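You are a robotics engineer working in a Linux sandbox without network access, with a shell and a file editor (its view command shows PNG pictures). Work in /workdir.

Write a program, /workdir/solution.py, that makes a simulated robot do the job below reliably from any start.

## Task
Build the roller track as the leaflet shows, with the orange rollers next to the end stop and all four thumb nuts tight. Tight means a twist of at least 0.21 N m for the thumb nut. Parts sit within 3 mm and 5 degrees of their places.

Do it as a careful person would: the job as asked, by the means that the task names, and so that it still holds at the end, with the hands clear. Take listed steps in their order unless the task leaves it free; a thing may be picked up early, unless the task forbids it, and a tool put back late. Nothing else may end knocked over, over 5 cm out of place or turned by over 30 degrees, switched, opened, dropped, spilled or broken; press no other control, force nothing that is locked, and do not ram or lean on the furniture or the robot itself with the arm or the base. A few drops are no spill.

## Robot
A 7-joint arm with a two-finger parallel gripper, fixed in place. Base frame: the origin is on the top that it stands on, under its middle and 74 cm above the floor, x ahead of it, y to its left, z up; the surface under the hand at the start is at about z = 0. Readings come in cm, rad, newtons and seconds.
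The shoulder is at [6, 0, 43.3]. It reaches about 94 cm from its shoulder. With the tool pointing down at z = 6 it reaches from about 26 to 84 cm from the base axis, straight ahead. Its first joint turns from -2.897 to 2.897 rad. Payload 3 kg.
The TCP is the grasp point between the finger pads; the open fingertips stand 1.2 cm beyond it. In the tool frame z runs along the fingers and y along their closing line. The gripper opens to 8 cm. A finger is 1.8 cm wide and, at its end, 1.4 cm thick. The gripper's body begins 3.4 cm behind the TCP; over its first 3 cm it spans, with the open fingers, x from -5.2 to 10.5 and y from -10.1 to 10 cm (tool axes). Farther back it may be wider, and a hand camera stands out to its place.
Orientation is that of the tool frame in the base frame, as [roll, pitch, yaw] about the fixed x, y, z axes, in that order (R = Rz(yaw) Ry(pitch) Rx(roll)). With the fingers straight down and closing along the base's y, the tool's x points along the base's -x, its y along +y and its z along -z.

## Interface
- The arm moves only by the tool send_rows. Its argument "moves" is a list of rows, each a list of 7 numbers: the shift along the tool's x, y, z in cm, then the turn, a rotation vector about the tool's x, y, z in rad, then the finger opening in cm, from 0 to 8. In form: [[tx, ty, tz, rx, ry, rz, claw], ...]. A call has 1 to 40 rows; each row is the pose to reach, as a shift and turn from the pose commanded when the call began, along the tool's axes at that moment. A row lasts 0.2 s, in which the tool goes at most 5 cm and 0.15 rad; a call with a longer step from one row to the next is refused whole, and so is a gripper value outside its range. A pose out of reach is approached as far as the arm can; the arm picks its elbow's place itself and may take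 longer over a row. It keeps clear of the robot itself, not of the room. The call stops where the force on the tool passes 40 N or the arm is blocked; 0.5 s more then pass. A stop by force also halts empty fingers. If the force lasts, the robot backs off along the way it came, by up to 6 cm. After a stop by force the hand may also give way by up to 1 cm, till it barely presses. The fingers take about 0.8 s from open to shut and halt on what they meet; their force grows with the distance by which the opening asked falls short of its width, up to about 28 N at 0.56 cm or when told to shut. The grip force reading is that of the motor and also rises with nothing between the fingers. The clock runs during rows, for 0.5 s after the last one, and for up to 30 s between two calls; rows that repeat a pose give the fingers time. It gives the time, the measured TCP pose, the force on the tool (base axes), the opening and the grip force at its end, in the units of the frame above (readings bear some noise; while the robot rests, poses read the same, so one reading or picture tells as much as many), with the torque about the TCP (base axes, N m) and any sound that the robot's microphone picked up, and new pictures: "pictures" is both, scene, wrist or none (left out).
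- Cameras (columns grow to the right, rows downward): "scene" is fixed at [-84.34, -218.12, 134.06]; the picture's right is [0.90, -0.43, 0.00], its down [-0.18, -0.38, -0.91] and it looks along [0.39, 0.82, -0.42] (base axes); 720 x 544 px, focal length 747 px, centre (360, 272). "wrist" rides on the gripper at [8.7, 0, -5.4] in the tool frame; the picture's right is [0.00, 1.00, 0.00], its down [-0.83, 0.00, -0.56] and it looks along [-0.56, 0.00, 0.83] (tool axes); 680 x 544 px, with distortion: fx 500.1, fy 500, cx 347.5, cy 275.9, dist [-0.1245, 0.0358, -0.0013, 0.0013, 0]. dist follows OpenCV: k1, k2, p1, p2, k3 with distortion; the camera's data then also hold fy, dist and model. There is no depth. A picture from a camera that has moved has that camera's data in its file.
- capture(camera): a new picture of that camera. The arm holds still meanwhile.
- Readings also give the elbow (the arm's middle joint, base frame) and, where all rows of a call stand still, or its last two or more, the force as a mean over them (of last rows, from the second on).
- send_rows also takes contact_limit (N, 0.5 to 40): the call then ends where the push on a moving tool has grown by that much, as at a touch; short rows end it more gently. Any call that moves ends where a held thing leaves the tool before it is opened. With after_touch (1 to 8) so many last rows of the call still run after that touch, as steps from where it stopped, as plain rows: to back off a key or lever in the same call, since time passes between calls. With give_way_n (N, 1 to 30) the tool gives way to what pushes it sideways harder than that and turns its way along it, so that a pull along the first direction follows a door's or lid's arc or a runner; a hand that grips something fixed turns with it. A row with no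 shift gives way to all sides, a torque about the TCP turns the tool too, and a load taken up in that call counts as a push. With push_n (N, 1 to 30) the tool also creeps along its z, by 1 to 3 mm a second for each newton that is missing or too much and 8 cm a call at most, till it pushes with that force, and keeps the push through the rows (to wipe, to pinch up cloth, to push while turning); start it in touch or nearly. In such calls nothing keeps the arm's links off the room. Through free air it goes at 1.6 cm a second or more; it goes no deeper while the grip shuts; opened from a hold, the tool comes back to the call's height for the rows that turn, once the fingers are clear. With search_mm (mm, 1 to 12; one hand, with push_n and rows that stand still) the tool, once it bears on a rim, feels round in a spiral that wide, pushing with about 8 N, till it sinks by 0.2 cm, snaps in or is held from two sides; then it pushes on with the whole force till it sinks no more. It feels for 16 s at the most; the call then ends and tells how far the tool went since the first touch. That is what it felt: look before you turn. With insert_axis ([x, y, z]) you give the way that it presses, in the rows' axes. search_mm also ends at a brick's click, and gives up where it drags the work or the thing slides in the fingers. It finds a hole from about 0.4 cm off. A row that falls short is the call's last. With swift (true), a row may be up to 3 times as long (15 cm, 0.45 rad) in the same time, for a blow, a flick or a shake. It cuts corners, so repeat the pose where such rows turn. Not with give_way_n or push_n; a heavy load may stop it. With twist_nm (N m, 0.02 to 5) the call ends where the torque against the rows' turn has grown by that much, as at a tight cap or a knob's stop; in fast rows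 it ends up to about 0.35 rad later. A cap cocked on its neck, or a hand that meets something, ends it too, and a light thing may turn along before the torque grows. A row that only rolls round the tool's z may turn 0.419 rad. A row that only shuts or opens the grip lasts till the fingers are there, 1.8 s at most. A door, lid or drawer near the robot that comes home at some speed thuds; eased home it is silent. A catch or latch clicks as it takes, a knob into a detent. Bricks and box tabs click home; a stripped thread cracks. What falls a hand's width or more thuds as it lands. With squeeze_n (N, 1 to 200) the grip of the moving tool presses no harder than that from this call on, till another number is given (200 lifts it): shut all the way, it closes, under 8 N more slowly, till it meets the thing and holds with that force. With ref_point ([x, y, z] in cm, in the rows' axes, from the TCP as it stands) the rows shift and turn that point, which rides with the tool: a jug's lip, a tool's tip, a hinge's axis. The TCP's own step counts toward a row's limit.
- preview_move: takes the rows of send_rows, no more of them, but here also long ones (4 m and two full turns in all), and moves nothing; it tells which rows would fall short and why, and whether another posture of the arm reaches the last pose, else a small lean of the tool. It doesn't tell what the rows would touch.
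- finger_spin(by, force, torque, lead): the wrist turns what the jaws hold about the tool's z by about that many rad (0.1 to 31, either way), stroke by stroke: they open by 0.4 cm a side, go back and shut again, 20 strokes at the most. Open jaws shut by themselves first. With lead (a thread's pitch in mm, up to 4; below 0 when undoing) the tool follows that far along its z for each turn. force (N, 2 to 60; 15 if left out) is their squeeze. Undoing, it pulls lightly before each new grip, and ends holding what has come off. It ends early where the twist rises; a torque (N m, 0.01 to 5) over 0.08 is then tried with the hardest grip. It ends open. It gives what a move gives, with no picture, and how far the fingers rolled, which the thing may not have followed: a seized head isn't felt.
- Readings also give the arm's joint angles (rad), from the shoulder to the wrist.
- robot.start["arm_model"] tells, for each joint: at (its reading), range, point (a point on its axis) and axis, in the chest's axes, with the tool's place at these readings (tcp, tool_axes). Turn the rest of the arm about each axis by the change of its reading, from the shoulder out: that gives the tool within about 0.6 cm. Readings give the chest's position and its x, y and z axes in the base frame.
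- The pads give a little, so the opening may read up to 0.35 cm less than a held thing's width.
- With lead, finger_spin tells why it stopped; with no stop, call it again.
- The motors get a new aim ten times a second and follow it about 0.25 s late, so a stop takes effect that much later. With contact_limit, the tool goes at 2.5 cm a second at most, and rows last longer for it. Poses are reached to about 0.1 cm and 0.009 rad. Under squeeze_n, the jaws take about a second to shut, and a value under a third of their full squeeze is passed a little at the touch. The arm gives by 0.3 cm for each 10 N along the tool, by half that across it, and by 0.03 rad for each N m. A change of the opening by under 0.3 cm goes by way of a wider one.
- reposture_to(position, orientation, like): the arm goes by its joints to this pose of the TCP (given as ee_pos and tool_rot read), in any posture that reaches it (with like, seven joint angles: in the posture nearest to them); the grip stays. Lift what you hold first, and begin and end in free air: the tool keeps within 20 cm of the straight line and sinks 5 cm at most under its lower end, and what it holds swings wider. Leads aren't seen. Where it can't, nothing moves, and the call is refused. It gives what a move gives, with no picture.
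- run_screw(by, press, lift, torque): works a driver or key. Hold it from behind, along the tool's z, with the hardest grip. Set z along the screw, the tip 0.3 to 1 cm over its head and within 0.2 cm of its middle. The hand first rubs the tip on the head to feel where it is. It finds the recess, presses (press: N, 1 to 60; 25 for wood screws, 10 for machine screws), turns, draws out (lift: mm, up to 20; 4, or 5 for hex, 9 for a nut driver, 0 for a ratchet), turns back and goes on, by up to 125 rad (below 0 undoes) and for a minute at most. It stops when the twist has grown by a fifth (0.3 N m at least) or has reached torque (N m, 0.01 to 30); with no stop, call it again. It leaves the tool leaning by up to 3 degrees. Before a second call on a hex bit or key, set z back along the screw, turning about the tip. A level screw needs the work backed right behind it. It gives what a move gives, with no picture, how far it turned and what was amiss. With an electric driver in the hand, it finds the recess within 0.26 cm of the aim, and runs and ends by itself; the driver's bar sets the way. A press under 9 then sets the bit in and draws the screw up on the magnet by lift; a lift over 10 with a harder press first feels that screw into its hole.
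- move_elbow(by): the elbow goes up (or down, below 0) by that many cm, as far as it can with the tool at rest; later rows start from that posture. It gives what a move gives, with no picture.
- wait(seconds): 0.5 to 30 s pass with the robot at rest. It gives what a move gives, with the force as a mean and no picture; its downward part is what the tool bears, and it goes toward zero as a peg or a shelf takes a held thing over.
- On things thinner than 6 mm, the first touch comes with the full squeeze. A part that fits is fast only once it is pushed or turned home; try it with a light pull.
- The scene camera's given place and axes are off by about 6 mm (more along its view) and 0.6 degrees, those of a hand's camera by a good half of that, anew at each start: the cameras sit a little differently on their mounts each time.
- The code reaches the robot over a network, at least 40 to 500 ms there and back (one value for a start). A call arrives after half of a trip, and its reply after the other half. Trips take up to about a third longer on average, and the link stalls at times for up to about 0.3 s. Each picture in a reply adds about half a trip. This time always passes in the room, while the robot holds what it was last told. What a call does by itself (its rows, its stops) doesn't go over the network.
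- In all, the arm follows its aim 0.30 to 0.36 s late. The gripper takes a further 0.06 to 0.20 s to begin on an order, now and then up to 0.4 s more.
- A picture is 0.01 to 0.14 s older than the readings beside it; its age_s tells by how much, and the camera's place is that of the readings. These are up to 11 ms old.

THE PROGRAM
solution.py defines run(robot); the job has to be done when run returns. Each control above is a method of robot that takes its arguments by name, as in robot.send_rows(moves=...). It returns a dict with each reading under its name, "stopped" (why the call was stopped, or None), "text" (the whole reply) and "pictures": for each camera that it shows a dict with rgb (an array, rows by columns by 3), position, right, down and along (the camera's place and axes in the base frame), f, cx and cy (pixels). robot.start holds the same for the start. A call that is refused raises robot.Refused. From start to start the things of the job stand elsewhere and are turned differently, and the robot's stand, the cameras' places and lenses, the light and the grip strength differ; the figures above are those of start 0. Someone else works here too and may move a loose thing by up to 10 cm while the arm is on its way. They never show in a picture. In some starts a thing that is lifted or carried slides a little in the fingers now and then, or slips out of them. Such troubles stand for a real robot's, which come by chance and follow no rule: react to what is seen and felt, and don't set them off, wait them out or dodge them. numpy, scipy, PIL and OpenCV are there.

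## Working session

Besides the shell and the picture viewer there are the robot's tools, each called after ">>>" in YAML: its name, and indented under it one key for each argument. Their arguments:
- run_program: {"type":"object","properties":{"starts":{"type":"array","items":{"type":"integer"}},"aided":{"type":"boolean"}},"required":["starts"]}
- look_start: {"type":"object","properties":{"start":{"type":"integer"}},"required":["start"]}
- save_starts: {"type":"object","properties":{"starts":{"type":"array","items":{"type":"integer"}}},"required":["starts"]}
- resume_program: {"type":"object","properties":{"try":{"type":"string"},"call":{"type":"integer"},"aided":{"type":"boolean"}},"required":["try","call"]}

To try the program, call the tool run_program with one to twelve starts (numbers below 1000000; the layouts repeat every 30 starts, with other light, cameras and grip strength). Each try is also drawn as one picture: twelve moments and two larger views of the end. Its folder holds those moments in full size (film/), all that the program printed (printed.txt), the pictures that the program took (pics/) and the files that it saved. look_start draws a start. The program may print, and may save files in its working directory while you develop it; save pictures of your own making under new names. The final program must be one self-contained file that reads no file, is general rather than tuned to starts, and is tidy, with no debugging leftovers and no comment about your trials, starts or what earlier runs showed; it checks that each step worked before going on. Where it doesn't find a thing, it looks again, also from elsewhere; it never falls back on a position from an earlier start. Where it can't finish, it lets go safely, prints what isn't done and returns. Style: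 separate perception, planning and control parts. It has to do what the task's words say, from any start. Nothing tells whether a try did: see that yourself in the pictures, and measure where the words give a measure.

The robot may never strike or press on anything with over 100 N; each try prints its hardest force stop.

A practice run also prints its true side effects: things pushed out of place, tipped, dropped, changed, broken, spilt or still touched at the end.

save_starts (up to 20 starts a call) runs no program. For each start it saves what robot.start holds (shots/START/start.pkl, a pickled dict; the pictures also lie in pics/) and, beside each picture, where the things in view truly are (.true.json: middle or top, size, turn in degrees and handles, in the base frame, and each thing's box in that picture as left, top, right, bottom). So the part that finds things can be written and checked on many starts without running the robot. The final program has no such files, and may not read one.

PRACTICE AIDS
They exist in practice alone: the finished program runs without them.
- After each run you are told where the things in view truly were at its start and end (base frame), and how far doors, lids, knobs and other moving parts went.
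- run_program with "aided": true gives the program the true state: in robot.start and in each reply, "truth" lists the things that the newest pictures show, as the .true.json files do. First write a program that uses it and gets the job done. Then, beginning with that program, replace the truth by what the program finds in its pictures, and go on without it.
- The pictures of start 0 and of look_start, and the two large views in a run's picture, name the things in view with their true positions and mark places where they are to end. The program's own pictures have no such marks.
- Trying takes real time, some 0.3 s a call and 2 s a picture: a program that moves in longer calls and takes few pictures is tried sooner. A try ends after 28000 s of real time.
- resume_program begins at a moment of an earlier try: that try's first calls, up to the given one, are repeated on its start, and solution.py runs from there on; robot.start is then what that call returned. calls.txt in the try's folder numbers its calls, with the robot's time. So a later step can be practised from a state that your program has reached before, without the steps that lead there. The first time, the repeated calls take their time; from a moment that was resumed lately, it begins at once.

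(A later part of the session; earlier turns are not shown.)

```bash
cd /workdir && cat src/00_head.py src/10_parts.py src/20_view.py src/25_find.py
```

```text
"""Builds the roller track shown on the leaflet.

Order of work: seven steel rollers, two orange rollers, the end stop, the two
guide bars, the four thumb nuts.

Lengths are in cm, angles in rad, poses are 4 x 4 matrices. Once the blue frame
is found, all poses are given in track coordinates: the origin is on the table
under the frame's middle, x runs across the track away from the robot, y along
the track and z up.
"""
import copy
import itertools
from contextlib import suppress
from dataclasses import dataclass, field

import cv2
import numpy as np
from scipy import ndimage
from scipy.spatial.transform import Rotation


class Trouble(Exception):
    """A step did not work out."""


# =============================================================================
# Geometry
# =============================================================================

def turn(x=0.0, y=0.0, z=0.0):
    """The pose that turns by this rotation vector."""
    pose = np.eye(4)
    pose[:3, :3] = cv2.Rodrigues(np.array([x, y, z], float))[0]
    return pose


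def shift(x=0.0, y=0.0, z=0.0):
    pose = np.eye(4)
    pose[:3, 3] = x, y, z
    return pose


def nudge(step):
    """The pose of six numbers: a shift, then a rotation vector."""
    return shift(*step[:3]) @ turn(*step[3:])


def inverse(pose):
    result = np.eye(4)
    result[:3, :3] = pose[:3, :3].T
    result[:3, 3] = -pose[:3, :3].T @ pose[:3, 3]
    return result


def apply(pose, points):
    return np.asarray(points, float) @ pose[:3, :3].T + pose[:3, 3]


def step_between(first, second):
    """Shift and rotation vector from one pose to another, in the first one's axes."""
    relative = inverse(first) @ second
    return np.r_[relative[:3, 3], Rotation.from_matrix(relative[:3, :3]).as_rotvec()]


def is_small(step, length, angle):
    return np.linalg.norm(step[:3]) < length and np.linalg.norm(step[3:]) < angle


def distance(first, second):
    return float(np.linalg.norm(first[:3, 3] - second[:3, 3]))


def heading(pose):
    """Direction of a pose's x axis, seen from above."""
    return float(np.arctan2(pose[1, 0], pose[0, 0]))


def level(x, y, z, yaw=0.0):
    return shift(x, y, z) @ turn(z=yaw)


def pointing_down(x, y, z, yaw):
    """Tool pose with the fingers down and the camera on the side given by yaw."""
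    return level(x, y, z, yaw) @ turn(x=np.pi)


def raised(pose, height):
    return shift(z=height) @ pose


def straight_path(first, second, stride=1.5, swing=0.08):
    """Poses along the straight way between two poses, the last one included."""
    step = step_between(first, second)
    count = int(np.ceil(max(np.linalg.norm(step[:3]) / stride, np.linalg.norm(step[3:]) / swing, 1)))
    return [first @ nudge(step * k / count) for k in range(1, count + 1)]


def box(centre, size, rounding=0.0):
    """A box as (pose, half sizes of its core, radius of its rounding)."""
    return shift(*centre), np.array(size, float) / 2 - rounding, rounding


def span(xs, ys, zs, rounding=0.0):
    """A box given by its extent along each axis."""
    extents = np.array([xs, ys, zs], float)
    return box(extents.mean(1), np.abs(extents[:, 1] - extents[:, 0]), rounding)


def placed(pose, boxes):
    return [(pose @ own, half, rounding) for own, half, rounding in boxes]


def corners(solid):
    pose, half, rounding = solid
    return apply(pose, np.array(list(itertools.product((-1, 1), repeat=3))) * (half + rounding))


# =============================================================================
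# The parts: their sizes, their outlines and the room they take
# =============================================================================

CUES = ("blue", "yellow", "red", "orange", "seam", "steel", "black", "light", "any")

RAIL_LENGTH, RAIL_INNER, RAIL_OUTER, RAIL_TOP = 47.0, 7.2, 9.8, 5.0
NOTCHES = 4.6 * np.arange(-4, 5)
ROLLER_SEAT = 4.25
SLOT, SLOT_FLOOR = 21.7, 2.0
STUD_ACROSS, STUD_ALONG, STUD_TOP = 8.7, 16.1, 7.8
ROLLER_RADIUS, ROLLER_BODY, ROLLER_CAPS, ROLLER_LENGTH = 1.4, 13.2, 13.96, 16.6
CAP_RADIUS = 1.35
STOP_SIZE = (16.6, 0.6, 7.5)
BAR_SIZE = (40.0, 2.2, 1.8)
NUT_RADIUS, NUT_HEIGHT, NUT_HEAD, THREAD_PITCH = 1.4, 1.6, 1.1, 0.1
LEAFLET_WIDTH, LEAFLET_HEIGHT, LEAFLET_RUN, LEAFLET_DEPTH = 42.0, 26.5, 15.3, 19.6

UP = np.array([0.0, 0.0, 1.0])
NOTHING = np.zeros(3)


def edge(start, end, outward, faces, cue, spacing):
    """Samples along an edge; they show where just one of the two faces is in sight.

    Each sample is a row: point, tangent, outward direction, the faces' normals, cue, rounding.
    """
    length = np.linalg.norm(end - start)
    count = max(1, round(length / spacing))
    return [[*(start + (end - start) * (k + 0.5) / count), *((end - start) / length),
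             *outward, *faces[0], *faces[1], CUES.index(cue), 0.0] for k in range(count)]


def polygon_sides(points, height):
    """Start, end and outward normal of each side of a counter-clockwise polygon."""
    points = np.c_[points, np.full(len(points), height)]
    for start, end in zip(points, np.roll(points, -1, 0)):
        normal = np.cross(end - start, UP)
        yield start, end, normal / np.linalg.norm(normal)


def prism_outline(points, low, high, cue, spacing, bottom=True):
    sides = list(polygon_sides(points, low))
    rise, rows = UP * (high - low), []
    for (start, end, normal), (_, _, before) in zip(sides, sides[-1:] + sides):
        rows += edge(start + rise, end + rise, normal + UP, (normal, UP), cue, spacing)
        rows += edge(start, start + rise, normal + before, (normal, before), cue, spacing / 2)
        if bottom:
            rows += edge(start, end, normal - UP, (normal, -UP), cue, spacing)
    return np.array(rows)


def rim_outline(points, height, cue, spacing, hole=False):
    """The border of an upward face, or of a hole in it."""
    return np.array([row for start, end, normal in polygon_sides(points, height)
                     for row in edge(start, end, -normal if hole else normal, (UP, NOTHING), cue, spacing)])


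def moved_outline(pose, outline):
    result = outline.copy()
    result[:, :15] = (outline[:, :15].reshape(-1, 3) @ pose[:3, :3].T).reshape(-1, 15)
    result[:, :3] += pose[:3, 3]
    return result


def circle(radius, count=24, x=0.0):
    angles = 2 * np.pi * np.arange(count) / count
    return np.c_[x + radius * np.cos(angles), radius * np.sin(angles)]


def rectangle(length, width):
    return np.array([[1, -1], [1, 1], [-1, 1], [-1, -1]]) * [length / 2, width / 2]


def box_outline(solid, cue, spacing):
    pose, half, rounding = solid
    outline = prism_outline(rectangle(*(2 * half[:2])), -half[2], half[2], cue, spacing)
    outline[:, 16] = rounding
    return moved_outline(pose, outline)


@dataclass(frozen=True, eq=False)
class Kind:
    """A kind of part. Its own x axis is its long one, its origin its middle."""
    name: str
    outline: np.ndarray
    solids: list
    width: float = 0.0
    height: float = 0.0
    symmetry: int = 2

    def from_close_by(self, origin=np.eye(4)):
        """This kind with its own axes at the given pose, and with any contrast taken for a grey edge."""
        outline = moved_outline(origin, self.outline)
        outline[outline[:, 15] >= CUES.index("steel"), 15] = CUES.index("any")
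        return Kind(self.name, outline, placed(origin, self.solids))


@dataclass(eq=False)
class Thing:
    kind: Kind
    pose: np.ndarray
    support: float = 1.0

    @property
    def solids(self):
        return placed(self.pose, self.kind.solids)

    @property
    def place(self):
        return self.pose[:3, 3]

    def meets(self, other):
        """Whether the middle of this thing lies in the other one, so that both cannot be real."""
        local = apply(inverse(other.pose), self.place)
        return bool((np.abs(local) < np.abs(other.kind.outline[:, :3]).max(0) + 0.4 * min(self.kind.width, self.kind.height)).all())


def frame_kind():
    def rails(top):
        return [span((side * RAIL_INNER, side * RAIL_OUTER), (-RAIL_LENGTH / 2, RAIL_LENGTH / 2), (0, top))
                for side in (-1, 1)]

    bevel = 0.08
    ties = [span((-RAIL_INNER, RAIL_INNER), (side * 16, side * 19), (0, 0.55)) for side in (-1, 1)]
    outline = np.vstack([box_outline(solid, "blue", 0.7) for solid in rails(RAIL_TOP - bevel) + ties])
    return Kind("frame", outline, rails(RAIL_TOP) + ties)


def roller_kind(name, cue):
    """Each half of a roller shows the flanks of its body, a black cap, and the seam between them."""
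    sides = list(polygon_sides(circle(ROLLER_RADIUS, 36), 0.0))
    body = UP * ROLLER_BODY / 2
    rows = list(prism_outline(circle(CAP_RADIUS, 36), ROLLER_BODY / 2, ROLLER_CAPS / 2, "black", 0.2, bottom=False))
    for (start, end, normal), (_, _, before) in zip(sides, sides[-1:] + sides):
        rows += edge(start, start + 0.95 * body, normal + before, (normal, before), cue, 0.5)
        rows += edge(start + body, end + body, -UP, (normal, NOTHING), "seam", 0.25)
    outline = [moved_outline(turn(y=side * np.pi / 2), np.array(rows)) for side in (-1, 1)]
    # The solid is a little slim, as a finger may brush a roller in its cradle.
    solids = [box(NOTHING, (ROLLER_CAPS + 1.2, 2.4, 2 * ROLLER_RADIUS), 1.15), box(NOTHING, (ROLLER_LENGTH, 0.8, 0.8), 0.3)]
    return Kind(name, np.vstack(outline), solids, 2 * ROLLER_RADIUS, 2 * ROLLER_RADIUS)


def bar_kind():
    solid = box(NOTHING, BAR_SIZE, 0.07)
    holes = [rim_outline(circle(0.42, 20, side * STUD_ALONG), BAR_SIZE[2] / 2, "light", 1.0, hole=True)
             for side in (-1, 1)]
    return Kind("guide bar", np.vstack([box_outline(solid, "yellow", 0.4), *holes]), [solid], *BAR_SIZE[1:])


def nut_kind():
    """Only the head makes the outline; it hides the narrow collar under it."""
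    outline = [prism_outline(circle(NUT_RADIUS - 0.03), NUT_HEIGHT / 2 - NUT_HEAD, NUT_HEIGHT / 2, "black", 0.4),
               rim_outline(circle(0.35, 16), NUT_HEIGHT / 2, "light", 1.0, hole=True)]
    solid = box(NOTHING, (2 * NUT_RADIUS, 2 * NUT_RADIUS, NUT_HEIGHT), 0.7)
    return Kind("thumb nut", np.vstack(outline), [solid], 2 * NUT_RADIUS - 0.1, NUT_HEIGHT, 12)


def leaflet_kind():
    """The leaflet's origin is the middle of its front foot; its face leans back along x.

    Its two sides make the outline, as the foot lies in the frame's shadow.
    """
    slant = np.hypot(LEAFLET_HEIGHT, LEAFLET_RUN)
    face = shift(LEAFLET_RUN / 2, 0, LEAFLET_HEIGHT / 2) @ turn(y=-np.arctan2(LEAFLET_HEIGHT, LEAFLET_RUN))
    border = rim_outline(rectangle(0.9 * slant, LEAFLET_WIDTH), 0.0, "steel", 0.5)
    outline = moved_outline(face, border[np.abs(border[:, 7]) > 0.5])
    solids = [*placed(face, [span((-slant / 2, slant / 2), (-LEAFLET_WIDTH / 2, LEAFLET_WIDTH / 2), (-4, 0))]),
              span((LEAFLET_RUN, LEAFLET_DEPTH), (-LEAFLET_WIDTH / 2, LEAFLET_WIDTH / 2), (0, LEAFLET_HEIGHT - 2))]
    return Kind("leaflet", outline, solids)


FRAME, BAR, NUT, LEAFLET = frame_kind(), bar_kind(), nut_kind(), leaflet_kind()
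STEEL_ROLLER, ORANGE_ROLLER = roller_kind("steel roller", "steel"), roller_kind("orange roller", "orange")
STOP = Kind("end stop", box_outline(box(NOTHING, STOP_SIZE, 0.14), "red", 0.25), [box(NOTHING, STOP_SIZE)], *STOP_SIZE[1:])
ROLLERS = (STEEL_ROLLER, ORANGE_ROLLER)

STUDS = [box((x, y, (RAIL_TOP + STUD_TOP) / 2), (0.6, 0.6, STUD_TOP - RAIL_TOP), 0.25)
         for x in (-STUD_ACROSS, STUD_ACROSS) for y in (-STUD_ALONG, STUD_ALONG)]

# What a roller and the stop are delivered in, relative to the table under their middle.
CRADLE = [span((-8.6, 8.6), (-2.2, 2.2), (0, 0.5)), *[span((side * 7.2, side * 8.6), (-2.2, 2.2), (0, 2.9)) for side in (-1, 1)]]
HOLDER = [span((-5.7, 5.7), (-1.8, 1.8), (0, 3.0))]

# The robot's own shape: the stand in base axes, the hand in tool axes.
STAND = [span((-30, 14.7), (-13, 21.6), (7, 10)), box((0, 0, 0), (22, 22, 28), 10.0),
         span((-15, 15.8), (-11, 11), (10, 50), 8.0)]
PALM = [span((-2.0, 2.0), (-10.15, 10.15), (-3.4, -12.6)), span((-2.5, 2.5), (-10.15, 10.15), (-4.2, -12.6)),
        span((-3.2, 3.2), (-10.15, 10.15), (-6.0, -12.6)), span((-5.2, 0), (-2.6, 2.6), (-4.4, -9.0)),
        span((3, 10.6), (-2.0, 2.0), (-5.0, -10.5)), span((-6.0, 6.0), (-6.0, 6.0), (-9, -29), 4.0)]
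FINGERTIP = 1.2


def fingers(opening):
    return [solid for side in (-1, 1) for solid in (
        span((-0.9, 0.9), (side * opening / 2, side * (opening / 2 + 1.4)), (-0.7, FINGERTIP), 0.1),
        span((-1.0, 1.0), (side * (opening / 2 + 0.3), side * (opening / 2 + 1.9)), (-1.6, -0.7), 0.4),
        span((-1.05, 1.05), (side * opening / 2, side * (opening / 2 + 2.7)), (-3.4, -1.5), 0.4))]


def hand(opening):
    return PALM + fingers(opening)

# =============================================================================
# Perception: pictures and the fitting of outlines to them
# =============================================================================

FINEST_GRAIN = 26  # pixels to the cm


def camera_pose(picture):
    pose = shift(*picture["position"])
    axes = np.array([picture["right"], picture["down"], picture["along"]]).T
    pose[:3, :3] = Rotation.from_matrix(axes).as_matrix()
    return pose


def sample(image, pixels):
    pixels = np.clip(pixels, -1e4, 1e4).astype(np.float32)
    return cv2.remap(image, pixels[..., 0], pixels[..., 1], cv2.INTER_LINEAR, borderMode=cv2.BORDER_REPLICATE)


def hidden(eye, points, solids, margin=0.0):
    """Which points lie behind one of the boxes, as seen from the eye."""
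    result = np.zeros(points.shape[:-1], bool)
    for pose, half, rounding in solids:
        size = half + 0.7 * rounding + margin
        start = (eye - pose[:3, 3]) @ pose[:3, :3]
        rays = (points - eye) @ pose[:3, :3] + 1e-9
        first, second = (-size - start) / rays, (size - start) / rays
        enter, leave = np.minimum(first, second).max(-1), np.maximum(first, second).min(-1)
        result |= (enter < leave) & (enter < 1) & (leave > 0)
    return result


@dataclass
class Calibration:
    """Where the robot stands, and how its hand camera is off in place and colour."""
    base: np.ndarray = field(default_factory=lambda: np.eye(4))
    camera: np.ndarray = field(default_factory=lambda: np.eye(4))
    tool_offset: np.ndarray = field(default_factory=lambda: np.zeros(3))
    cast: np.ndarray = field(default_factory=lambda: np.zeros(2))


class View:
    """A picture of the hand camera, with the reading of the tool that goes with it."""

    def __init__(self, picture, reading, opening, calibration):
        self.rgb = cv2.GaussianBlur(picture["rgb"].astype(np.float32), (0, 0), 0.7)
        self.told, self.reading, self.opening = camera_pose(picture), reading, opening
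        self.calibration = calibration
        self.focal = np.array([picture["f"], picture.get("fy", picture["f"])])
        self.centre = np.array([picture["cx"], picture["cy"]])
        self.distortion = np.array(picture.get("dist", np.zeros(5)))
        self._cues = {}

    @property
    def pose(self):
        return self.calibration.base @ self.told @ self.calibration.camera
< truncated lines 377-483 >
...s = np.sum((colours - colours[:, -1:]) * contrast, 2) / (np.sum(contrast ** 2, 2) + 1e-6)
        return np.clip(shares, 0, 1).sum(1) - 3.5


def fit(kind, pose, views, leeway, reach=12, blockers=(), camera_leeway=None):
    """Fits a part's outline to the views, starting from a rough pose.

    leeway tells how far the pose may be off along and about the part's own axes;
    with camera_leeway the camera's place on its mount is corrected as well.
    The result's support is the share of the outline that lies on an edge; holes count half.
    """
    scales = np.r_[leeway, np.zeros(6) if camera_leeway is None else camera_leeway]
    free = np.flatnonzero(scales)
    calibration, values = views[0].calibration, np.zeros(12)
    mount = calibration.camera

    def misses(trial):
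        part, camera = pose @ nudge(trial[:6]), mount @ nudge(trial[6:])
        return np.concatenate([
            np.sum((view.project(apply(part, rows[:, :3]), calibration.base @ view.told @ camera) - pixels) * normals, 1)
            for view, (rows, normals, pixels, _) in zip(views, matches)])

    for window in (reach, reach, (reach + 3) // 2, (reach + 8) // 4, 3, 3):
        matches = [view.edges(kind.outline, pose @ nudge(values[:6]), window, blockers) for view in views]
        found = np.concatenate([match[3] for match in matches])
        if found.sum() < 8:
            return Thing(kind, pose, 0.0)
        errors = misses(values)
        slopes = np.array([(misses(values + 1e-4 * np.eye(12)[k]) - errors) / 1e-4 for k in free]).T * scales[free]
        step = np.zeros(len(free))
        for tolerance in np.geomspace(window, max(0.6, window / 6), 5):
            weights = found / (1 + ((errors + slopes @ step) / tolerance) ** 2) ** 2 / 2
            step = -np.linalg.solve(slopes.T @ (slopes * weights[:, None]) + np.eye(len(free)),
                                    slopes.T @ (weights * errors) + values[free] / scales[free])
        values[free] += step * scales[free]
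        calibration.camera = mount @ nudge(values[6:])
    hits = found & (np.abs(misses(values)) < 1.8)
    cues = np.concatenate([match[0][:, 15] for match in matches])
    return Thing(kind, pose @ nudge(values[:6]), float(np.mean([hits[cues == cue].mean() for cue in np.unique(cues)])))


def best_fit(kind, pose, steps, views, leeway, reach, blockers):
    """The best of the fits that start from a rough pose, and from a few steps away from it."""
    best = Thing(kind, pose, 0.0)
    views = [view for view in views if view.covers(best, blockers) > 0.08]
    for step in [np.zeros(6), *steps] if views else []:
        best = max(best, fit(kind, pose @ nudge(step), views, leeway, reach, blockers), key=lambda thing: thing.support)
        if best.support > 0.83:
            break
    return best


def either_way(axis, amount):
    return [side * amount * np.eye(6)[axis] for side in (-1, 1)]


class Plan:
    """The views of a level surface, merged into a map."""

    def __init__(self, views, xs, ys, height, cell=0.3, blockers=()):
        self.origin, self.cell, self.height = np.array([xs[0], ys[0]]), cell, height
        x, y = np.meshgrid(np.arange(*xs, cell), np.arange(*ys, cell))
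        points = np.dstack([x, y, np.full_like(x, height)])
        self.layers = []
        for view in views:
            steepness = (view.eye[2] - height) / np.linalg.norm(view.eye - points, axis=2)
            self.layers.append((view, view.project(points), view.shows(points, blockers) * steepness ** 10))
        self.seen = sum(weight for _, _, weight in self.layers) > 0

    def image(self, cue):
        total = sum(sample(view.cue(cue), pixels) * weight for view, pixels, weight in self.layers)
        return (total / (sum(weight for _, _, weight in self.layers) + 1e-12)).astype(np.float32)

    def search(self, cue, shape, radius, yaws, contrast, count):
        """Level poses where a shape stands out from what lies round it, the clearest first.

        shape(x, y) gives a mask of the part and masks of its surroundings.
        """
        image, seen = self.image(cue), self.seen.astype(np.float32)
        steps = np.arange(-int(radius / self.cell), int(radius / self.cell) + 1) * self.cell
        x, y = np.meshgrid(steps, steps)
        best, best_yaw = np.full(image.shape, -1.0), np.zeros(image.shape)
        for yaw in yaws:
            means, shares = [], []
            for mask in shape(x * np.cos(yaw) + y * np.sin(yaw), y * np.cos(yaw) - x * np.sin(yaw)):
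                kernel = (mask / mask.sum()).astype(np.float32)
                shares.append(cv2.filter2D(seen, -1, kernel, borderType=cv2.BORDER_CONSTANT))
                means.append(cv2.filter2D(image, -1, kernel, borderType=cv2.BORDER_CONSTANT) / (shares[-1] + 1e-4))
            around = np.where(np.array(shares[1:]) > 0.2, means[1:], means[0])
            score = (means[0] - (around.max(0) + around.mean(0)) / 2) * np.clip(shares[0] * 2 - 0.6, 0, 1)
            best_yaw[score > best] = yaw
            best = np.maximum(best, score)
        peaks = np.argwhere((best == ndimage.maximum_filter(best, int(2.0 / self.cell) | 1)) & (best > contrast))
        peaks = sorted(peaks, key=lambda peak: -best[tuple(peak)])[:count]
        return [level(*(self.origin + peak[::-1] * self.cell), self.height, best_yaw[tuple(peak)]) for peak in peaks]


# =============================================================================
# Perception: finding the frame and the parts
# =============================================================================

FRAME_CHROMA = np.array([-0.36, -0.34])
CAMERA_LEEWAY = (0.4, 0.4, 0.4, 0.008, 0.008, 0.008)
TABLE_X, TABLE_Y = (-46.0, 22.0), (-58.0, 64.0)


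def frame_shape(x, y):
    x, y = np.abs(x), np.abs(y)
    rails = (x > RAIL_INNER) & (x < RAIL_OUTER) & (y < RAIL_LENGTH / 2)
    return [rails | ((x < 7) & (y > 16) & (y < 19)), ((x < 5.5) & (y < 14)) | ((x > 11.5) & (x < 13) & (y < 24)),
            (x > 6) & (x < 11) & (y > 24.5) & (y < 27)]


def strip_shape(length, width, flanks, ends):
    """A strip, the two bands beside it and the two patches past its ends."""
    def shape(x, y):
        beside = [(np.abs(x) < length / 2) & (side * y > flanks[0]) & (side * y < flanks[1]) for side in (-1, 1)]
        beyond = [(np.abs(y) < width / 2) & (side * x > ends[0]) & (side * x < ends[1]) for side in (-1, 1)]
        return [(np.abs(x) < length / 2) & (np.abs(y) < width / 2), *beside, *beyond]
    return shape


def nut_shape(x, y):
    radius = np.hypot(x, y)
    ring = (radius > 1.9) & (radius < 2.5)
    return [radius < 1.1, *[ring & (way > 1.3) for way in (x, -x, y, -y)]]


def half_turn(step):
    return np.radians(np.arange(-90, 90, step))


def spot_frame(views):
    """The rough pose of the frame in the views' coordinates, or None."""
    plan = Plan(views, (-10, 85), (-75, 75), 3.0, cell=0.5)
    for pose in plan.search("blue", frame_shape, 29, half_turn(3), 0.15, 3):
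        yaw = heading(pose) + (np.pi if pose[:2, 0] @ pose[:2, 3] < 0 else 0.0)
        frame = fit(FRAME, level(*pose[:2, 3], 0.0, yaw), views, (1, 1, 0, 0, 0, 0.05), 16)
        if frame.support > 0.25:
            return frame.pose
    return None


def calibrate(views):
    """Moves the origin onto the frame, and corrects the camera's mount and colours by it."""
    calibration = views[0].calibration
    tops = np.array([[side * 9.2, y, RAIL_TOP] for side in (-1, 1) for y in np.linspace(-14, 14, 15)])
    chromas = [sample(view.chroma(), view.project(tops)[None])[0, view.shows(tops)] for view in views]
    calibration.cast = np.median(np.vstack(chromas), 0) - FRAME_CHROMA
    frame = Thing(FRAME, np.eye(4))
    for reach in (24, 5):
        frame = fit(FRAME, frame.pose, views, (1, 1, 0.1, 0, 0, 0.02), reach, camera_leeway=CAMERA_LEEWAY)
    calibration.base = inverse(frame.pose) @ calibration.base

    # The camera's reported place is the tool's reading plus the mount plus a small fixed offset.
    slopes = np.vstack([np.hstack([view.reading[:3, :3], np.eye(3)]) for view in views] + [0.3 * np.eye(6)[3:]])
    gaps = np.concatenate([view.told[:3, 3] - view.reading[:3, 3] for view in views] + [NOTHING])
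    calibration.tool_offset = np.linalg.lstsq(slopes, gaps, rcond=None)[0][3:]
    return frame.support


def slot_end(views):
    """The end of the frame (-1 or 1 along y) that has the deep slot for the stop."""
    def darkness(end):
        across = [[side * 7.8, end * (SLOT + step), RAIL_TOP] for side in (-1, 1) for step in (-1.0, 0.0, 1.0)]
        points = np.array(across).reshape(2, 3, 3)
        lights = np.vstack([sample(view.cue("light"), view.project(points))[view.shows(points).all(1)] for view in views])
        return np.mean(lights @ [0.5, -1.0, 0.5]) if len(lights) else 0.0
    return max((-1, 1), key=darkness)


def distinct(things, apart):
    """The best supported things, without those found twice."""
    result = []
    for thing in sorted(things, key=lambda thing: -thing.support):
        if all(np.linalg.norm(thing.place - other.place) > apart for other in result):
            result.append(thing)
    return result


@dataclass(frozen=True)
class Looks:
    """How a kind of part is searched for, and what support a fit needs: of a new part, and of a known one."""
    cues: tuple
    shape: callable
    radius: float
    yaws: np.ndarray
    usual_height: float
    leeway: tuple
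    steps: list
    reach: int
    support: tuple


def roller_looks(cue):
    return Looks((cue,), strip_shape(12, 1.4, (1.7, 2.4), (7.3, 8)), 8.2, half_turn(3), 2.35,
                 (0.5, 0.5, 0.08, 0, 0, 0.05), either_way(0, 0.4) + either_way(5, 0.06), 8, (0.52, 0.5))


LOOKS = {
    STEEL_ROLLER: roller_looks("steel"),
    ORANGE_ROLLER: roller_looks("orange"),
    STOP: Looks(("red",), strip_shape(15, 1.0, (4.5, 5.5), (10, 12)), 13, half_turn(4), 4.33,
                (1, 1, 0.04, 0.03, 0.004, 0.1), either_way(1, 1.0), 20, (0.65, 0.55)),
    BAR: Looks(("yellow",), strip_shape(39, 1.6, (1.9, 2.8), (20.7, 22.5)), 23, half_turn(2), 0.85,
               (1, 1, 0.05, 0, 0, 0.1), either_way(0, 1.2), 14, (0.68, 0.6)),
    # A nut is darker than the table or, where it lies in deep shadow, at least greyer.
    NUT: Looks(("black", "grey"), nut_shape, 2.6, np.zeros(1), 0.75, (0.5, 0.5, 0.05, 0, 0, 0), [], 8, (0.7, 0.55)),
}
ASKEW = np.array([0, 0, 1.0, 0, 0.1, 0])


def is_orange(thing, views):
    points = apply(thing.pose, [[x, 0, 0] for x in np.linspace(-5, 5, 11)])
    shades = np.concatenate([sample(view.cue("orange"), view.project(points)[None])[0, view.shows(points)]
                             for view in views])
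    return len(shades) > 0 and np.median(shades) > 0.9


def refit(thing, views, blockers, known=True, extra_leeway=0.0):
    """The thing as the views show it near its known pose, or None if it is not there."""
    kind, looks = thing.kind, LOOKS[thing.kind]
    views = [view.suited_to(thing.place) for view in views]
    found = best_fit(kind.from_close_by() if known else kind, thing.pose, looks.steps, views,
                     np.add(looks.leeway, extra_leeway), looks.reach, blockers)
    found.kind = kind
    if found.support < looks.support[known] or (kind in ROLLERS and is_orange(found, views) != (kind is ORANGE_ROLLER)):
        return None
    return found


def find(kind, views, blockers, askew=False):
    """The parts of a kind that lie as they usually do or, if askew, at any height that two views agree on."""
    looks, found = LOOKS[kind], []
    for height in np.arange(kind.height / 2, 8.0, 1.6) if askew else [looks.usual_height]:
        plan = Plan(views, TABLE_X, TABLE_Y, height + 0.3 * kind.height / 2, 0.4 if looks.radius > 10 else 0.25, blockers)
        for cue in looks.cues:
            for spot in plan.search(cue, looks.shape, looks.radius, looks.yaws, 0.15, int(6 + 50 / looks.radius)):
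                rough = Thing(kind, level(*spot[:2, 3], height, heading(spot)))
                found.append(refit(rough, views, blockers, False, ASKEW * askew))
    found = [thing for thing in found if thing and sum(view.covers(thing, blockers) > 0.3 for view in views) > askew]
    return distinct(found, 0.8 * max(kind.width, 2.2))


def find_held(kind, held, view, blockers):
    """A part's pose in the tool's axes, where it may have slid or tipped between the pads; or None."""
    shape, focus = kind.from_close_by(held), apply(view.tool, [4, 0, 0])
    coarse, fine = view.suited_to(focus), view.suited_to(focus, 55)
    leeway = (0.08, 0.05, 0.3, 0, 0, 0) if kind is NUT else (0.3, 0.03, 0.3, 0, 0.05, 0.003)
    slides = itertools.product((0, -0.6, 0.6), np.arange(-0.5, kind.height / 2 + 0.6, 0.5), (0, -0.08, 0.08, -0.18, 0.18))
    best, best_score = None, 0.62
    for x, z, pitch in sorted(slides, key=lambda slide: np.abs(slide) @ (2, 1, 8)):
        if kind is NUT and (x or pitch):
            continue
        rough = fit(shape, view.tool @ shift(x, 0, z) @ turn(y=pitch), [coarse], leeway, 10, blockers)
        if rough.support > 0.6:
            found = fit(shape, rough.pose, [fine], leeway, 5, blockers)
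            score = found.support - 0.04 * np.abs(step_between(view.tool, found.pose)) @ (1, 1, 1, 8, 8, 8)
            if score > best_score:
                best, best_score = inverse(view.tool) @ found.pose @ held, score
        if best_score > 0.78:
            break
    return best


def find_leaflet(views, blockers):
    """Tries places behind the frame for one where the white sheet ends at both of its sides."""
    probes = np.array([[share * LEAFLET_RUN, side * (LEAFLET_WIDTH / 2 + step), share * LEAFLET_HEIGHT]
                       for step in (-1.0, 1.0) for side in (-1, 1) for share in np.linspace(0.1, 0.9, 7)])
    poses = np.array([level(x, y, 0.0, yaw) for x in np.arange(RAIL_OUTER - 0.5, 26, 1.2)
                      for y in np.arange(-25, 25, 0.7) for yaw in np.radians(np.arange(-12, 13, 4))])
    points = np.einsum("nab,kb->nka", poses[:, :3, :3], probes) + poses[:, None, :3, 3]
    scores = np.zeros(len(poses))
    for view in views:
        inner, outer = np.split(sample(view.cue("steel"), view.project(points)), 2, axis=1)
        scores += np.sum(np.clip(inner - outer, -0.3, 0.4) * np.logical_and(*np.split(view.shows(points), 2, axis=1)), 1)
    leaflet = best_fit(LEAFLET, poses[scores.argmax()], either_way(5, 0.05), views, (1.5, 1.0, 0.0, 0.0, 0.0, 0.08), 16, blockers)
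    return leaflet if leaflet.support > 0.6 else None


def table_ends(views):
    """How far the table's colour is seen to go on at both ends of the track."""
    plan = Plan(views, (-22, 6), (-80, 80), 0.0, cell=0.5)
    warmth = plan.image("warm")
    along = plan.origin[1] + plan.cell * np.arange(len(warmth))
    usual = np.median(warmth[plan.seen & (np.abs(along) < 45)[:, None]])
    table = np.mean(plan.seen & (np.abs(warmth - usual) < 0.35), 1) > 0.2
    return [side * np.min(side * along[~table & (side * along > 48)], initial=80) for side in (-1, 1)]
```

```bash
cd /workdir && sed -n 55,168p src/20_view.py
```

```text
    @property
    def pose(self):
        return self.calibration.base @ self.told @ self.calibration.camera

    @property
    def tool(self):
        return self.calibration.base @ shift(*self.calibration.tool_offset) @ self.reading

    @property
    def eye(self):
        return self.pose[:3, 3]

    def suited_to(self, place, grain=FINEST_GRAIN):
        """This view, made coarser if the place is so near that edges would look blunt."""
        factor = np.linalg.norm(place - self.eye) * grain / self.focal[0]
        if factor > 0.8:
            return self
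        view = copy.copy(self)
        view.rgb = cv2.resize(self.rgb, None, fx=factor, fy=factor, interpolation=cv2.INTER_AREA)
        view.focal, view.centre, view._cues = self.focal * factor, (self.centre + 0.5) * factor - 0.5, {}
        return view

    def project(self, points, pose=None):
        """Pixels of points; those far out of sight land far outside the picture."""
        local = apply(inverse(self.pose if pose is None else pose), points)
        x, y = np.moveaxis(local[..., :2] / np.maximum(local[..., 2:], 1e-3), -1, 0)
        k1, k2, p1, p2, k3 = self.distortion
        square = np.minimum(x * x + y * y, 1.5)
        gain = 1 + square * (k1 + square * (k2 + square * k3))
        x, y = (x * gain + 2 * p1 * x * y + p2 * (square + 2 * x * x),
                y * gain + 2 * p2 * x * y + p1 * (square + 2 * y * y))
        return np.stack([x, y], -1) * self.focal + self.centre

    def shows(self, points, blockers=(), border=4):
        pixels = self.project(points)
        inside = ((pixels > border) & (pixels < np.array(self.rgb.shape[1::-1]) - 1 - border)).all(-1)
        inside[inside] = ~hidden(self.eye, points[inside], [*placed(self.tool, fingers(self.opening)), *blockers], 0.12)
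        return inside

    def covers(self, thing, blockers):
        """The share of a thing that is in sight."""
        return self.shows(apply(thing.pose, thing.kind.outline[::7, :3]), blockers).mean()

    def chroma(self):
        """The logarithms of red over green and of green over blue."""
        logs = np.log(cv2.GaussianBlur(self.rgb, (0, 0), 0.8) + 2)
        return logs[..., :2] - logs[..., 1:]

    def cue(self, name):
        """A picture that is high where things have this colour; 0.3 is a clear contrast."""
        key = (name, *self.calibration.cast)
        if key not in self._cues:
            rg, gb = np.moveaxis(self.chroma() - self.calibration.cast.astype(np.float32), -1, 0)
            light = np.log(self.rgb.max(-1) + 2)
            tint = np.minimum(np.abs(rg + gb + 0.2), 0.8)
            self._cues[key] = {
                "blue": lambda: np.clip(-rg - gb, 0.0, 0.7),
                "yellow": lambda: np.clip(gb - np.abs(rg), 0.0, 0.9),
                "red": lambda: np.clip(rg - np.abs(gb), 0.1, 1.0),
                "orange": lambda: np.clip(np.minimum(rg, gb), 0.2, 0.7) * 2,
                "steel": lambda: light - 0.6 * tint,
                "black": lambda: -light - 0.8 * tint,
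                "seam": lambda: -light,
                "light": lambda: light,
                "grey": lambda: -tint,
                "warm": lambda: rg + gb,
                "any": lambda: 0.7 * np.log(self.rgb + 6),
            }[name]()
        return self._cues[key]

    def edges(self, outline, pose, reach, blockers):
        """Looks across a part's outline for the edges that belong to it.

        Returns the samples that are in sight, their normals in the picture,
        the pixels found, and whether there was an edge.
        """
        rows = moved_outline(pose, outline)
        sight = self.eye - rows[:, :3]
        sight /= np.linalg.norm(sight, axis=1, keepdims=True)
        facing = [np.sum(rows[:, k:k + 3] * sight, 1) for k in (9, 12)]
        keep = np.where(rows[:, 12:15].any(1), (facing[0] > 0) != (facing[1] > 0), facing[0] > 0.2)
        bulges = np.cross(rows[:, 3:6], sight)
        bulges *= np.sign(np.sum(bulges * rows[:, 6:9], 1, keepdims=True)) / (np.linalg.norm(bulges, axis=1, keepdims=True) + 1e-9)
        rows[:, :3] += rows[:, 16:] * bulges
        keep[keep] = self.shows(rows[keep, :3] + 0.4 * sight[keep], blockers)
        rows = rows[keep]
        if not len(rows):
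            return rows, np.zeros((0, 2)), np.zeros((0, 2)), np.zeros(0, bool)
        pixels = self.project(rows[:, :3])
        normals = (self.project(rows[:, :3] + 0.01 * rows[:, 3:6]) - pixels)[:, ::-1] * [1, -1]
        normals *= np.sign(np.sum(normals * (self.project(rows[:, :3] + 0.01 * rows[:, 6:9]) - pixels), 1))[:, None]
        normals /= np.linalg.norm(normals, axis=1, keepdims=True) + 1e-12
        lines = pixels[:, None] + np.arange(-reach - 3, reach + 4)[:, None] * normals[:, None]
        offsets = np.arange(-reach, reach + 1)
        drops = np.zeros((len(rows), len(offsets)))
        for index in np.unique(rows[:, 15]):
            chosen = rows[:, 15] == index
            profiles = sample(self.cue(CUES[int(index)]), lines[chosen])
            drop = ndimage.correlate1d(profiles, np.array([1, 1, 1, 0, -1, -1, -1]) / 3, axis=1)[:, 3:-3]
            drops[chosen] = drop if drop.ndim == 2 else np.linalg.norm(drop, axis=2)
        best = np.argmax(drops * (1 - 0.4 * np.abs(offsets) / reach), 1)
        found = drops[np.arange(len(best)), best] > 0.13
        pixels = pixels + offsets[best, None] * normals
        return moved_outline(inverse(pose), rows), normals, pixels + self._half_way(pixels, normals)[:, None] * normals, found

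    def _half_way(self, pixels, normals):
        """How far along the normals the colour is half way between inside and outside."""
        colours = sample(self.rgb, pixels[:, None] + np.arange(-3, 4)[:, None] * normals[:, None])
        contrast = colours[:, :1] - colours[:, -1:]
        shares = np.sum((colours - colours[:, -1:]) * contrast, 2) / (np.sum(contrast ** 2, 2) + 1e-6)
        return np.clip(shares, 0, 1).sum(1) - 3.5


def fit(kind, pose, views, leeway, reach=12, blockers=(), camera_leeway=None):
```

```bash
cd /workdir && cat src/28_bench.py src/30_kin.py src/35_route.py
```

```text
# =============================================================================
# What is known of the bench
# =============================================================================

DELIVERED_IN = {STEEL_ROLLER: CRADLE, ORANGE_ROLLER: CRADLE, STOP: HOLDER}


def in_frame(place):
    return abs(place[0]) < RAIL_OUTER and abs(place[1]) < RAIL_LENGTH / 2 + 1.5


@dataclass(frozen=True, eq=False)
class Seat:
    """A place for a part: where it ends, and from what height above that it is guided."""
    name: str
    kind: Kind
    pose: np.ndarray
    entry: float
    built_in: bool = True

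    def holds(self, pose):
        """Whether a part of the right kind with this pose sits level on the seat."""
        step = inverse(self.pose) @ pose
        square = np.linalg.norm(step[2 if self.kind is NUT else 1:3, 0]) < 0.04
        return bool(square and np.linalg.norm(step[:3, 3]) < 0.35)

    def has_caught(self, thing):
        """Whether a loose part already sits on the seat or, being a nut, anywhere on its stud."""
        rise = np.clip(thing.place[2] - self.pose[2, 3], 0, self.entry) if self.kind is NUT else 0.0
        return self.holds(raised(thing.pose, -rise))


def seats_in_order(stop_end):
    """The seats in the leaflet's order; stop_end is the end of the frame with the slot."""
    kinds = [STEEL_ROLLER] * 7 + [ORANGE_ROLLER] * 2
    rails = (("far", STUD_ACROSS), ("near", -STUD_ACROSS))
    bar_top = RAIL_TOP + BAR.height
    return [
        *[Seat(f"{kind.name} in notch {number}", kind, level(0, stop_end * along, ROLLER_SEAT), 2.1)
          for number, (kind, along) in enumerate(zip(kinds, NOTCHES), 1)],
        Seat("end stop in its slot", STOP, level(0, stop_end * SLOT, SLOT_FLOOR + STOP.height / 2), RAIL_TOP - SLOT_FLOOR),
        *[Seat(f"guide bar on the {rail} rail", BAR, level(x, 0, RAIL_TOP + BAR.height / 2, np.pi / 2), STUD_TOP - RAIL_TOP)
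          for rail, x in rails],
        *[Seat(f"thumb nut on the {side} {rail} stud", NUT, level(x, y, bar_top + NUT_HEIGHT / 2), STUD_TOP - bar_top)
          for rail, x in rails for side, y in (("left", STUD_ALONG), ("right", -STUD_ALONG))]]


@dataclass
class Bench:
    """What is known to stand where."""
    calibration: Calibration
    surveyed: bool = False
    ends: tuple = (-90.0, 90.0)
    leaflet: Thing = None
    leaflet_pushed: bool = False
    fixtures: list = field(default_factory=list)
    loose: list = field(default_factory=list)
    seats: list = field(default_factory=list)
    built: dict = field(default_factory=dict)
    out_of_reach: list = field(default_factory=list)

    def add(self, thing):
        """Notes a loose part; one that stands as it was delivered has a holder under it."""
        self.loose.append(thing)
        if thing.kind in DELIVERED_IN and abs(thing.place[2] - LOOKS[thing.kind].usual_height) < 0.3:
            self.fixtures += placed(level(*thing.place[:2], 0.0, heading(thing.pose)), DELIVERED_IN[thing.kind])

    def open_seats(self):
        return [seat for seat in self.seats if seat not in self.built]

    def missing(self, kind):
        """How many parts of a kind are still needed and have not been found."""
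        return sum(seat.kind is kind for seat in self.open_seats()) - len(self.of_kind(kind))

    def of_kind(self, kind):
        return [thing for thing in self.loose if thing.kind is kind]

    def parts(self, without=None):
        things = [*self.loose, *self.built.values(), self.leaflet]
        return [solid for thing in things if thing not in (None, without) for solid in thing.solids]

    def blockers(self, without=None):
        """What may hide a part from the camera."""
        return placed(self.calibration.base, STAND[:1]) + FRAME.solids[:2] + self.parts(without)

    def obstacles(self, without=None):
        """What the arm must keep clear of. Before the survey, that is all the room above the table."""
        walls = [span((-90, 90), (end, 3 * end), (0, 120)) for end in self.ends]
        if not self.surveyed:
            return placed(self.calibration.base, STAND) + walls + [span((-150, 150), (-150, 150), (0, LEAFLET_HEIGHT))]
        table = [span((-150, 150), (-150, 150), (-10, -0.05)), span((33, 90), (-150, 150), (0, 120))]
        return (placed(self.calibration.base, STAND) + walls + table + FRAME.solids + STUDS
                + self.fixtures + self.parts(without))



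# =============================================================================
# Planning: the arm's postures
# =============================================================================

class Kinematics:
    """Forward and inverse kinematics, for many postures at a time."""

    def __init__(self, start):
        model = start["arm_model"]
        chest = shift(*start["chest position"])
        chest[:3, :3] = np.array(start["chest axes"]).T
        self.rest = np.array(model["at"])
        self.low, self.high = np.array(model["range"]).T
        self.points = apply(chest, model["point"])
        axes = np.array(model["axis"]) @ chest[:3, :3].T
        self.axes = axes / np.linalg.norm(axes, axis=1, keepdims=True)
        self.crosses = np.array([np.cross(np.eye(3), axis) for axis in self.axes])
        tool = shift(*model["tcp"])
        tool[:3, :3] = Rotation.from_matrix(np.array(model["tool_axes"]).T).as_matrix()
        self.tool = chest @ tool
        self.base = np.eye(4)

    def forward(self, joints):
        """Tool poses, and a point on and the direction of each joint's axis."""
        angles = (joints - self.rest)[:, :, None, None]
        turns = np.eye(3) + np.sin(angles) * self.crosses + (1 - np.cos(angles)) * (self.crosses @ self.crosses)
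        links = np.tile(np.eye(4), (len(joints), 7, 1, 1))
        links[:, :, :3, :3] = turns
        links[:, :, :3, 3] = self.points - np.einsum("njab,jb->nja", turns, self.points)
        links[:, 0] = self.base @ links[:, 0]
        for joint in range(1, 7):
            links[:, joint] = links[:, joint - 1] @ links[:, joint]
        points = np.einsum("njab,jb->nja", links[:, :, :3, :3], self.points) + links[:, :, :3, 3]
        return links[:, 6] @ self.tool, points, np.einsum("njab,jb->nja", links[:, :, :3, :3], self.axes)

    def solve(self, goals, joints, rounds=12, tidy=False):
        """Joint angles for the goals, found from those given, and which of them arrive."""
        lever = 30.0
        for count in range(rounds, -1, -1):
            tools, points, axes = self.forward(joints)
            rotations = Rotation.from_matrix(goals[:, :3, :3] @ tools[:, :3, :3].transpose(0, 2, 1))
            errors = np.hstack([(goals[:, :3, 3] - tools[:, :3, 3]) / lever, rotations.as_rotvec()])
            arrived = np.abs(errors).max(1) < 1e-3
            if count == 0 or (arrived.all() and not tidy):
                return joints, arrived
            jacobians = np.concatenate([np.cross(axes, tools[:, None, :3, 3] - points) / lever, axes], 2)
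            inverses = jacobians @ np.linalg.inv(jacobians.transpose(0, 2, 1) @ jacobians + 1e-4 * np.eye(6))
            steps = np.einsum("nja,na->nj", inverses, errors)
            if tidy and count > 5:
                wish = self._comfort_step(joints)
                steps += wish - np.einsum("nja,nka,nk->nj", inverses, jacobians, wish)
            steps /= np.maximum(1.0, np.abs(steps).max(1, keepdims=True) / 0.4)
            joints = np.clip(joints + steps, self.low, self.high)

    def _comfort_step(self, joints):
        """Leads away from the joints' ends and keeps the elbow upright."""
        wish = np.clip(self.low + 0.45 - joints, 0, None) - np.clip(joints - self.high + 0.45, 0, None)
        wish[:, 2] -= 0.3 * joints[:, 2]
        return wish

    def slack(self, joints):
        """How far the tightest joint is from its end."""
        return np.minimum(joints - self.low, self.high - joints).min(-1)

    def is_tidy(self, joints):
        """Whether the elbow is about upright and the wrist not turned over."""
        return abs(joints[2]) < 1.0 and abs(joints[4]) < 1.3

    def postures(self, goal, near):
        """The different postures that reach a pose, the most comfortable first."""
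        x, y, _ = apply(inverse(self.base), goal[:3, 3]) - self.points[0]
        seeds = [[np.arctan2(y, x), 0.5, 0.0, 2.2, wrist, 0.5, roll]
                 for wrist in (0.0, -2.3, 2.3) for roll in (-2.8, -0.8, 1.2)]
        joints, arrived = self.solve(np.tile(goal, (len(seeds) + 1, 1, 1)), np.vstack([near, seeds]), 30, True)
        found = []
        for posture in sorted(joints[arrived & (self.slack(joints) > 0.08)], key=lambda q: self.effort(q, near)):
            if all(np.abs(posture - other).max() > 0.4 for other in found):
                found.append(posture)
        return found

    def effort(self, joints, near):
        return (0.15 * np.abs(joints - near).max() + 0.4 * abs(joints[2]) + 0.1 * abs(joints[4])
                + 4 * max(0.0, 0.35 - self.slack(joints)))

    def follow(self, joints, path):
        """The postures along a path of tool poses, or None if the arm cannot keep to it."""
        result = []
        for goal in path:
            found, arrived = self.solve(goal[None], joints[None])
            if not arrived[0] or self.slack(found[0]) < 0.04 or np.abs(found[0] - joints).max() > 0.35:
                return None
            joints = found[0]
            result.append(joints)
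        return np.array(result)

# =============================================================================
# Planning: ways that keep clear of things
# =============================================================================

TIGHT, ROOMY, WIDE = 0.08, 0.7, 2.2  # clearances: beside a part, on a straight way, on a swing of the joints


def stacked(solids):
    return tuple(np.array(column) for column in zip(*solids))


def extents(poses, halves, roundings):
    """Half sizes of upright boxes round the given ones."""
    return np.einsum("...ab,...b->...a", np.abs(poses[..., :3, :3]), halves) + roundings[..., None]


def separation(first, second):
    """A lower bound on the distances between pairs of boxes; below zero where they overlap."""
    (first_poses, first_halves, first_roundings), (second_poses, second_halves, second_roundings) = first, second
    turns = first_poses[:, :3, :3].transpose(0, 2, 1) @ second_poses[:, :3, :3]
    centres = np.einsum("nba,nb->na", first_poses[:, :3, :3], second_poses[:, :3, 3] - first_poses[:, :3, 3])
    there = centres
    for _ in range(4):
        here = np.clip(there, -first_halves, first_halves)
        local = np.clip(np.einsum("nba,nb->na", turns, here - centres), -second_halves, second_halves)
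        there = centres + np.einsum("nab,nb->na", turns, local)
    own, other = np.broadcast_to(np.eye(3), turns.shape), turns.transpose(0, 2, 1)
    axes = np.concatenate([own, other, np.cross(own[:, :, None], other[:, None]).reshape(-1, 9, 3),
                           (there - here)[:, None]], 1)
    lengths = np.linalg.norm(axes, axis=2)
    gaps = (np.abs(np.einsum("nka,na->nk", axes, centres)) - np.einsum("nka,na->nk", np.abs(axes), first_halves)
            - np.einsum("nka,na->nk", np.abs(axes @ turns), second_halves))
    return np.where(lengths > 1e-6, gaps / (lengths + 1e-12), -np.inf).max(1) - first_roundings - second_roundings


class Space:
    """A set of obstacles."""
    HORIZON = 3.0

    def __init__(self, solids):
        self.boxes = stacked(solids)
        self.extents = extents(*self.boxes)

    def room(self, poses, solids):
        """For each pose, the clearance of solids that ride on it."""
        own, halves, roundings = stacked(solids)
        moved = np.array(poses)[:, None] @ own
        apart = (np.abs(moved[:, :, None, :3, 3] - self.boxes[0][:, :3, 3])
                 - extents(moved, halves, roundings)[:, :, None] - self.extents)
        pose, solid, obstacle = np.nonzero(apart.max(-1) < self.HORIZON)
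        result = np.full(len(moved), self.HORIZON)
        np.minimum.at(result, pose, separation((moved[pose, solid], halves[solid], roundings[solid]),
                                               [column[obstacle] for column in self.boxes]))
        return result


def along(start, corners, stride=1.0):
    """Poses along the straight lines from a pose through some corners."""
    return [pose for first, second in zip([start, *corners], corners) for pose in straight_path(first, second, stride)]


def is_direct(tools):
    """Whether a swing keeps near to the straight line between its ends, with the fingers downwards."""
    places = tools[:, :3, 3]
    return (np.linalg.norm(places - np.linspace(places[0], places[-1], len(places)), axis=1).max() < 11
            and places[:, 2].min() > places[[0, -1], 2].min() - 3
            and tools[:, 2, 2].max() < tools[[0, -1], 2, 2].max() + 0.15)


@dataclass
class Leg:
    """A straight move to a pose or, with a posture, a swing of the joints."""
    pose: np.ndarray
    posture: np.ndarray = None


@dataclass
class Route:
    legs: list
    joints: np.ndarray


class Router:
    """Plans moves of the tool, with the solids that ride on it, among obstacles."""

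    def __init__(self, kinematics, space, solids, out_of_reach):
        self.kinematics, self.space, self.solids, self.out_of_reach = kinematics, space, solids, out_of_reach

    def shuns(self, poses):
        """Whether one of the poses is close to one that the arm has failed to reach."""
        return any(is_small(step_between(pose, other), 2.5, 0.1) for pose in poses for other in self.out_of_reach)

    def clear(self, start, corners, margin):
        return self.space.room(along(start, corners), self.solids).min() >= margin

    def arm_clear(self, postures):
        """Whether the forearm and the wrist, taken as a row of balls, keep clear."""
        points = self.kinematics.forward(postures[::2])[1]
        balls = [shift(*(share * elbow + (1 - share) * wrist))
                 for elbow, wrist in points[:, [3, 5]] for share in (0.0, 0.25, 0.5)]
        return self.space.room(balls, [box(NOTHING, (14, 14, 14), 7.0)]).min() > 0

    def follow(self, joints, start, corners):
        """The posture after straight moves through some corners, or None if the arm cannot make them."""
        if not corners:
            return joints
        postures = None if self.shuns(corners) else self.kinematics.follow(joints, along(start, corners, 2.5))
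        return postures[-1] if postures is not None and self.arm_clear(postures) else None

    def routes(self, joints, start, goal, then=()):
        """Routes to the goal that leave the arm able to go on through the corners in then, the best first."""
        postures = self.kinematics.postures(goal, joints)
        postures = [posture for posture in postures if self.follow(posture, goal, then) is not None]
        if not postures or self.shuns([goal]) or self.space.room([goal], self.solids)[0] < TIGHT:
            return
        plain = self._plain(joints, start, goal, then)
        if plain and (self.kinematics.is_tidy(plain.joints) or np.abs(plain.joints - joints).max() < 0.3):
            yield plain
            plain = None
        leaving = list(itertools.islice(self._ways_out(joints, start), 2))
        yield from filter(None, (self._steered(leaving, posture, goal) for posture in postures[:4]))
        if plain:
            yield plain

    def route(self, *ends):
        return next(self.routes(*ends), None)

    def _ways(self, start, goal, margin):
        """Lists of corners: up, across, and down again; each way is taken as low as it can be."""
        if self.clear(start, [goal], margin if distance(start, goal) > 2 else TIGHT):
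            yield [goal]
        step = step_between(start, goal)
        angle = np.linalg.norm(step[3:])
        half_turns = [start @ turn(*step[3:] / 2) @ turn(z=extra) for extra in (0, np.pi)[:1 + (abs(step[5]) > 0.4)]]
        middle = (start[:3, 3] + goal[:3, 3]) / 2
        for via_x, via in itertools.product((middle[0], 0.0), half_turns):
            for height in max(start[2, 3], goal[2, 3]) + np.array([0, 1, 2, 3.5, 5, 7, 10, 14, 20, 28]):
                first, last = (raised(pose, height - pose[2, 3]) for pose in (start, goal))
                across = [shift(*([via_x, middle[1], height] - via[:3, 3])) @ via, last]
                if via_x == middle[0] and via is half_turns[0] and angle < 2.8:
                    across = [last]
                if not (self.clear(start, [first], TIGHT) and self.clear(last, [goal], TIGHT)):
                    break
                if self.clear(first, across, margin):
                    yield [first, *across, goal]
                    break

    def _plain(self, joints, start, goal, then):
        """A route of straight moves, on which the arm picks its postures itself."""
        for corners in self._ways(start, goal, ROOMY):
            end = self.follow(joints, start, corners)
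            if end is not None and self.follow(end, goal, then) is not None:
                return Route([Leg(corner) for corner in corners], end)
        return None

    def _ways_out(self, joints, pose):
        """Short ways from a pose into free air, each with the posture after it."""
        for rise, share in ((0, 0), (2, 0), (4, 0), (7, 0), (3, 0.3), (7, 0.3), (12, 0), (12, 0.4), (7, 0.8), (20, 0.4)):
            last = shift(-share * pose[0, 3], -0.3 * share * pose[1, 3], rise) @ pose
            corners = [raised(pose, 3), last] if share else [last]
            if self.space.room([last], self.solids)[0] > WIDE and self.clear(pose, corners, TIGHT):
                end = self.follow(joints, pose, corners)
                if end is not None:
                    yield corners, end

    def _steered(self, leaving, posture, goal):
        """A route on which the arm leaves by one of some ways and, swinging in free air, goes over to a posture."""
        arriving = itertools.islice(self._ways_out(posture, goal), 2)
        for (out, first), (back, last) in zip(itertools.cycle(leaving), arriving):
            for corners in self._ways(out[-1], back[-1], WIDE):
                swings = self._swings(first, along(out[-1], corners, 2.5)[::-3][::-1], last)
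                if swings:
                    return Route([*map(Leg, out), *swings, *map(Leg, [*back[:-1], goal])], posture)
        return None

    def _swings(self, first, poses, last):
        """The fewest swings from one posture to another that stop at some of the poses on the way, or None."""
        postures, arrived = self.kinematics.solve(np.array(poses), np.linspace(first, last, len(poses) + 1)[1:], 20)
        usable = arrived & (self.kinematics.slack(postures) > 0.04)
        stops = [Leg(pose, posture) for pose, posture in itertools.compress(zip(poses, postures), usable)
                 if not self.shuns([pose])]
        legs = [Leg(None, first)]
        while legs[-1].pose is not poses[-1]:
            reached = next((k for k in reversed(range(len(stops))) if self._can_swing(legs[-1].posture, stops[k].posture)), None)
            if reached is None:
                return None
            legs.append(stops[reached])
            stops = stops[reached + 1:]
        return legs[1:]

    def _can_swing(self, first, last):
        swing = np.linspace(first, last, 4 + int(14 * np.abs(last - first).max()))
        tools = self.kinematics.forward(swing)[0]
        return is_direct(tools) and self.space.room(tools, self.solids).min() > 0.7 * WIDE and self.arm_clear(swing)
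```

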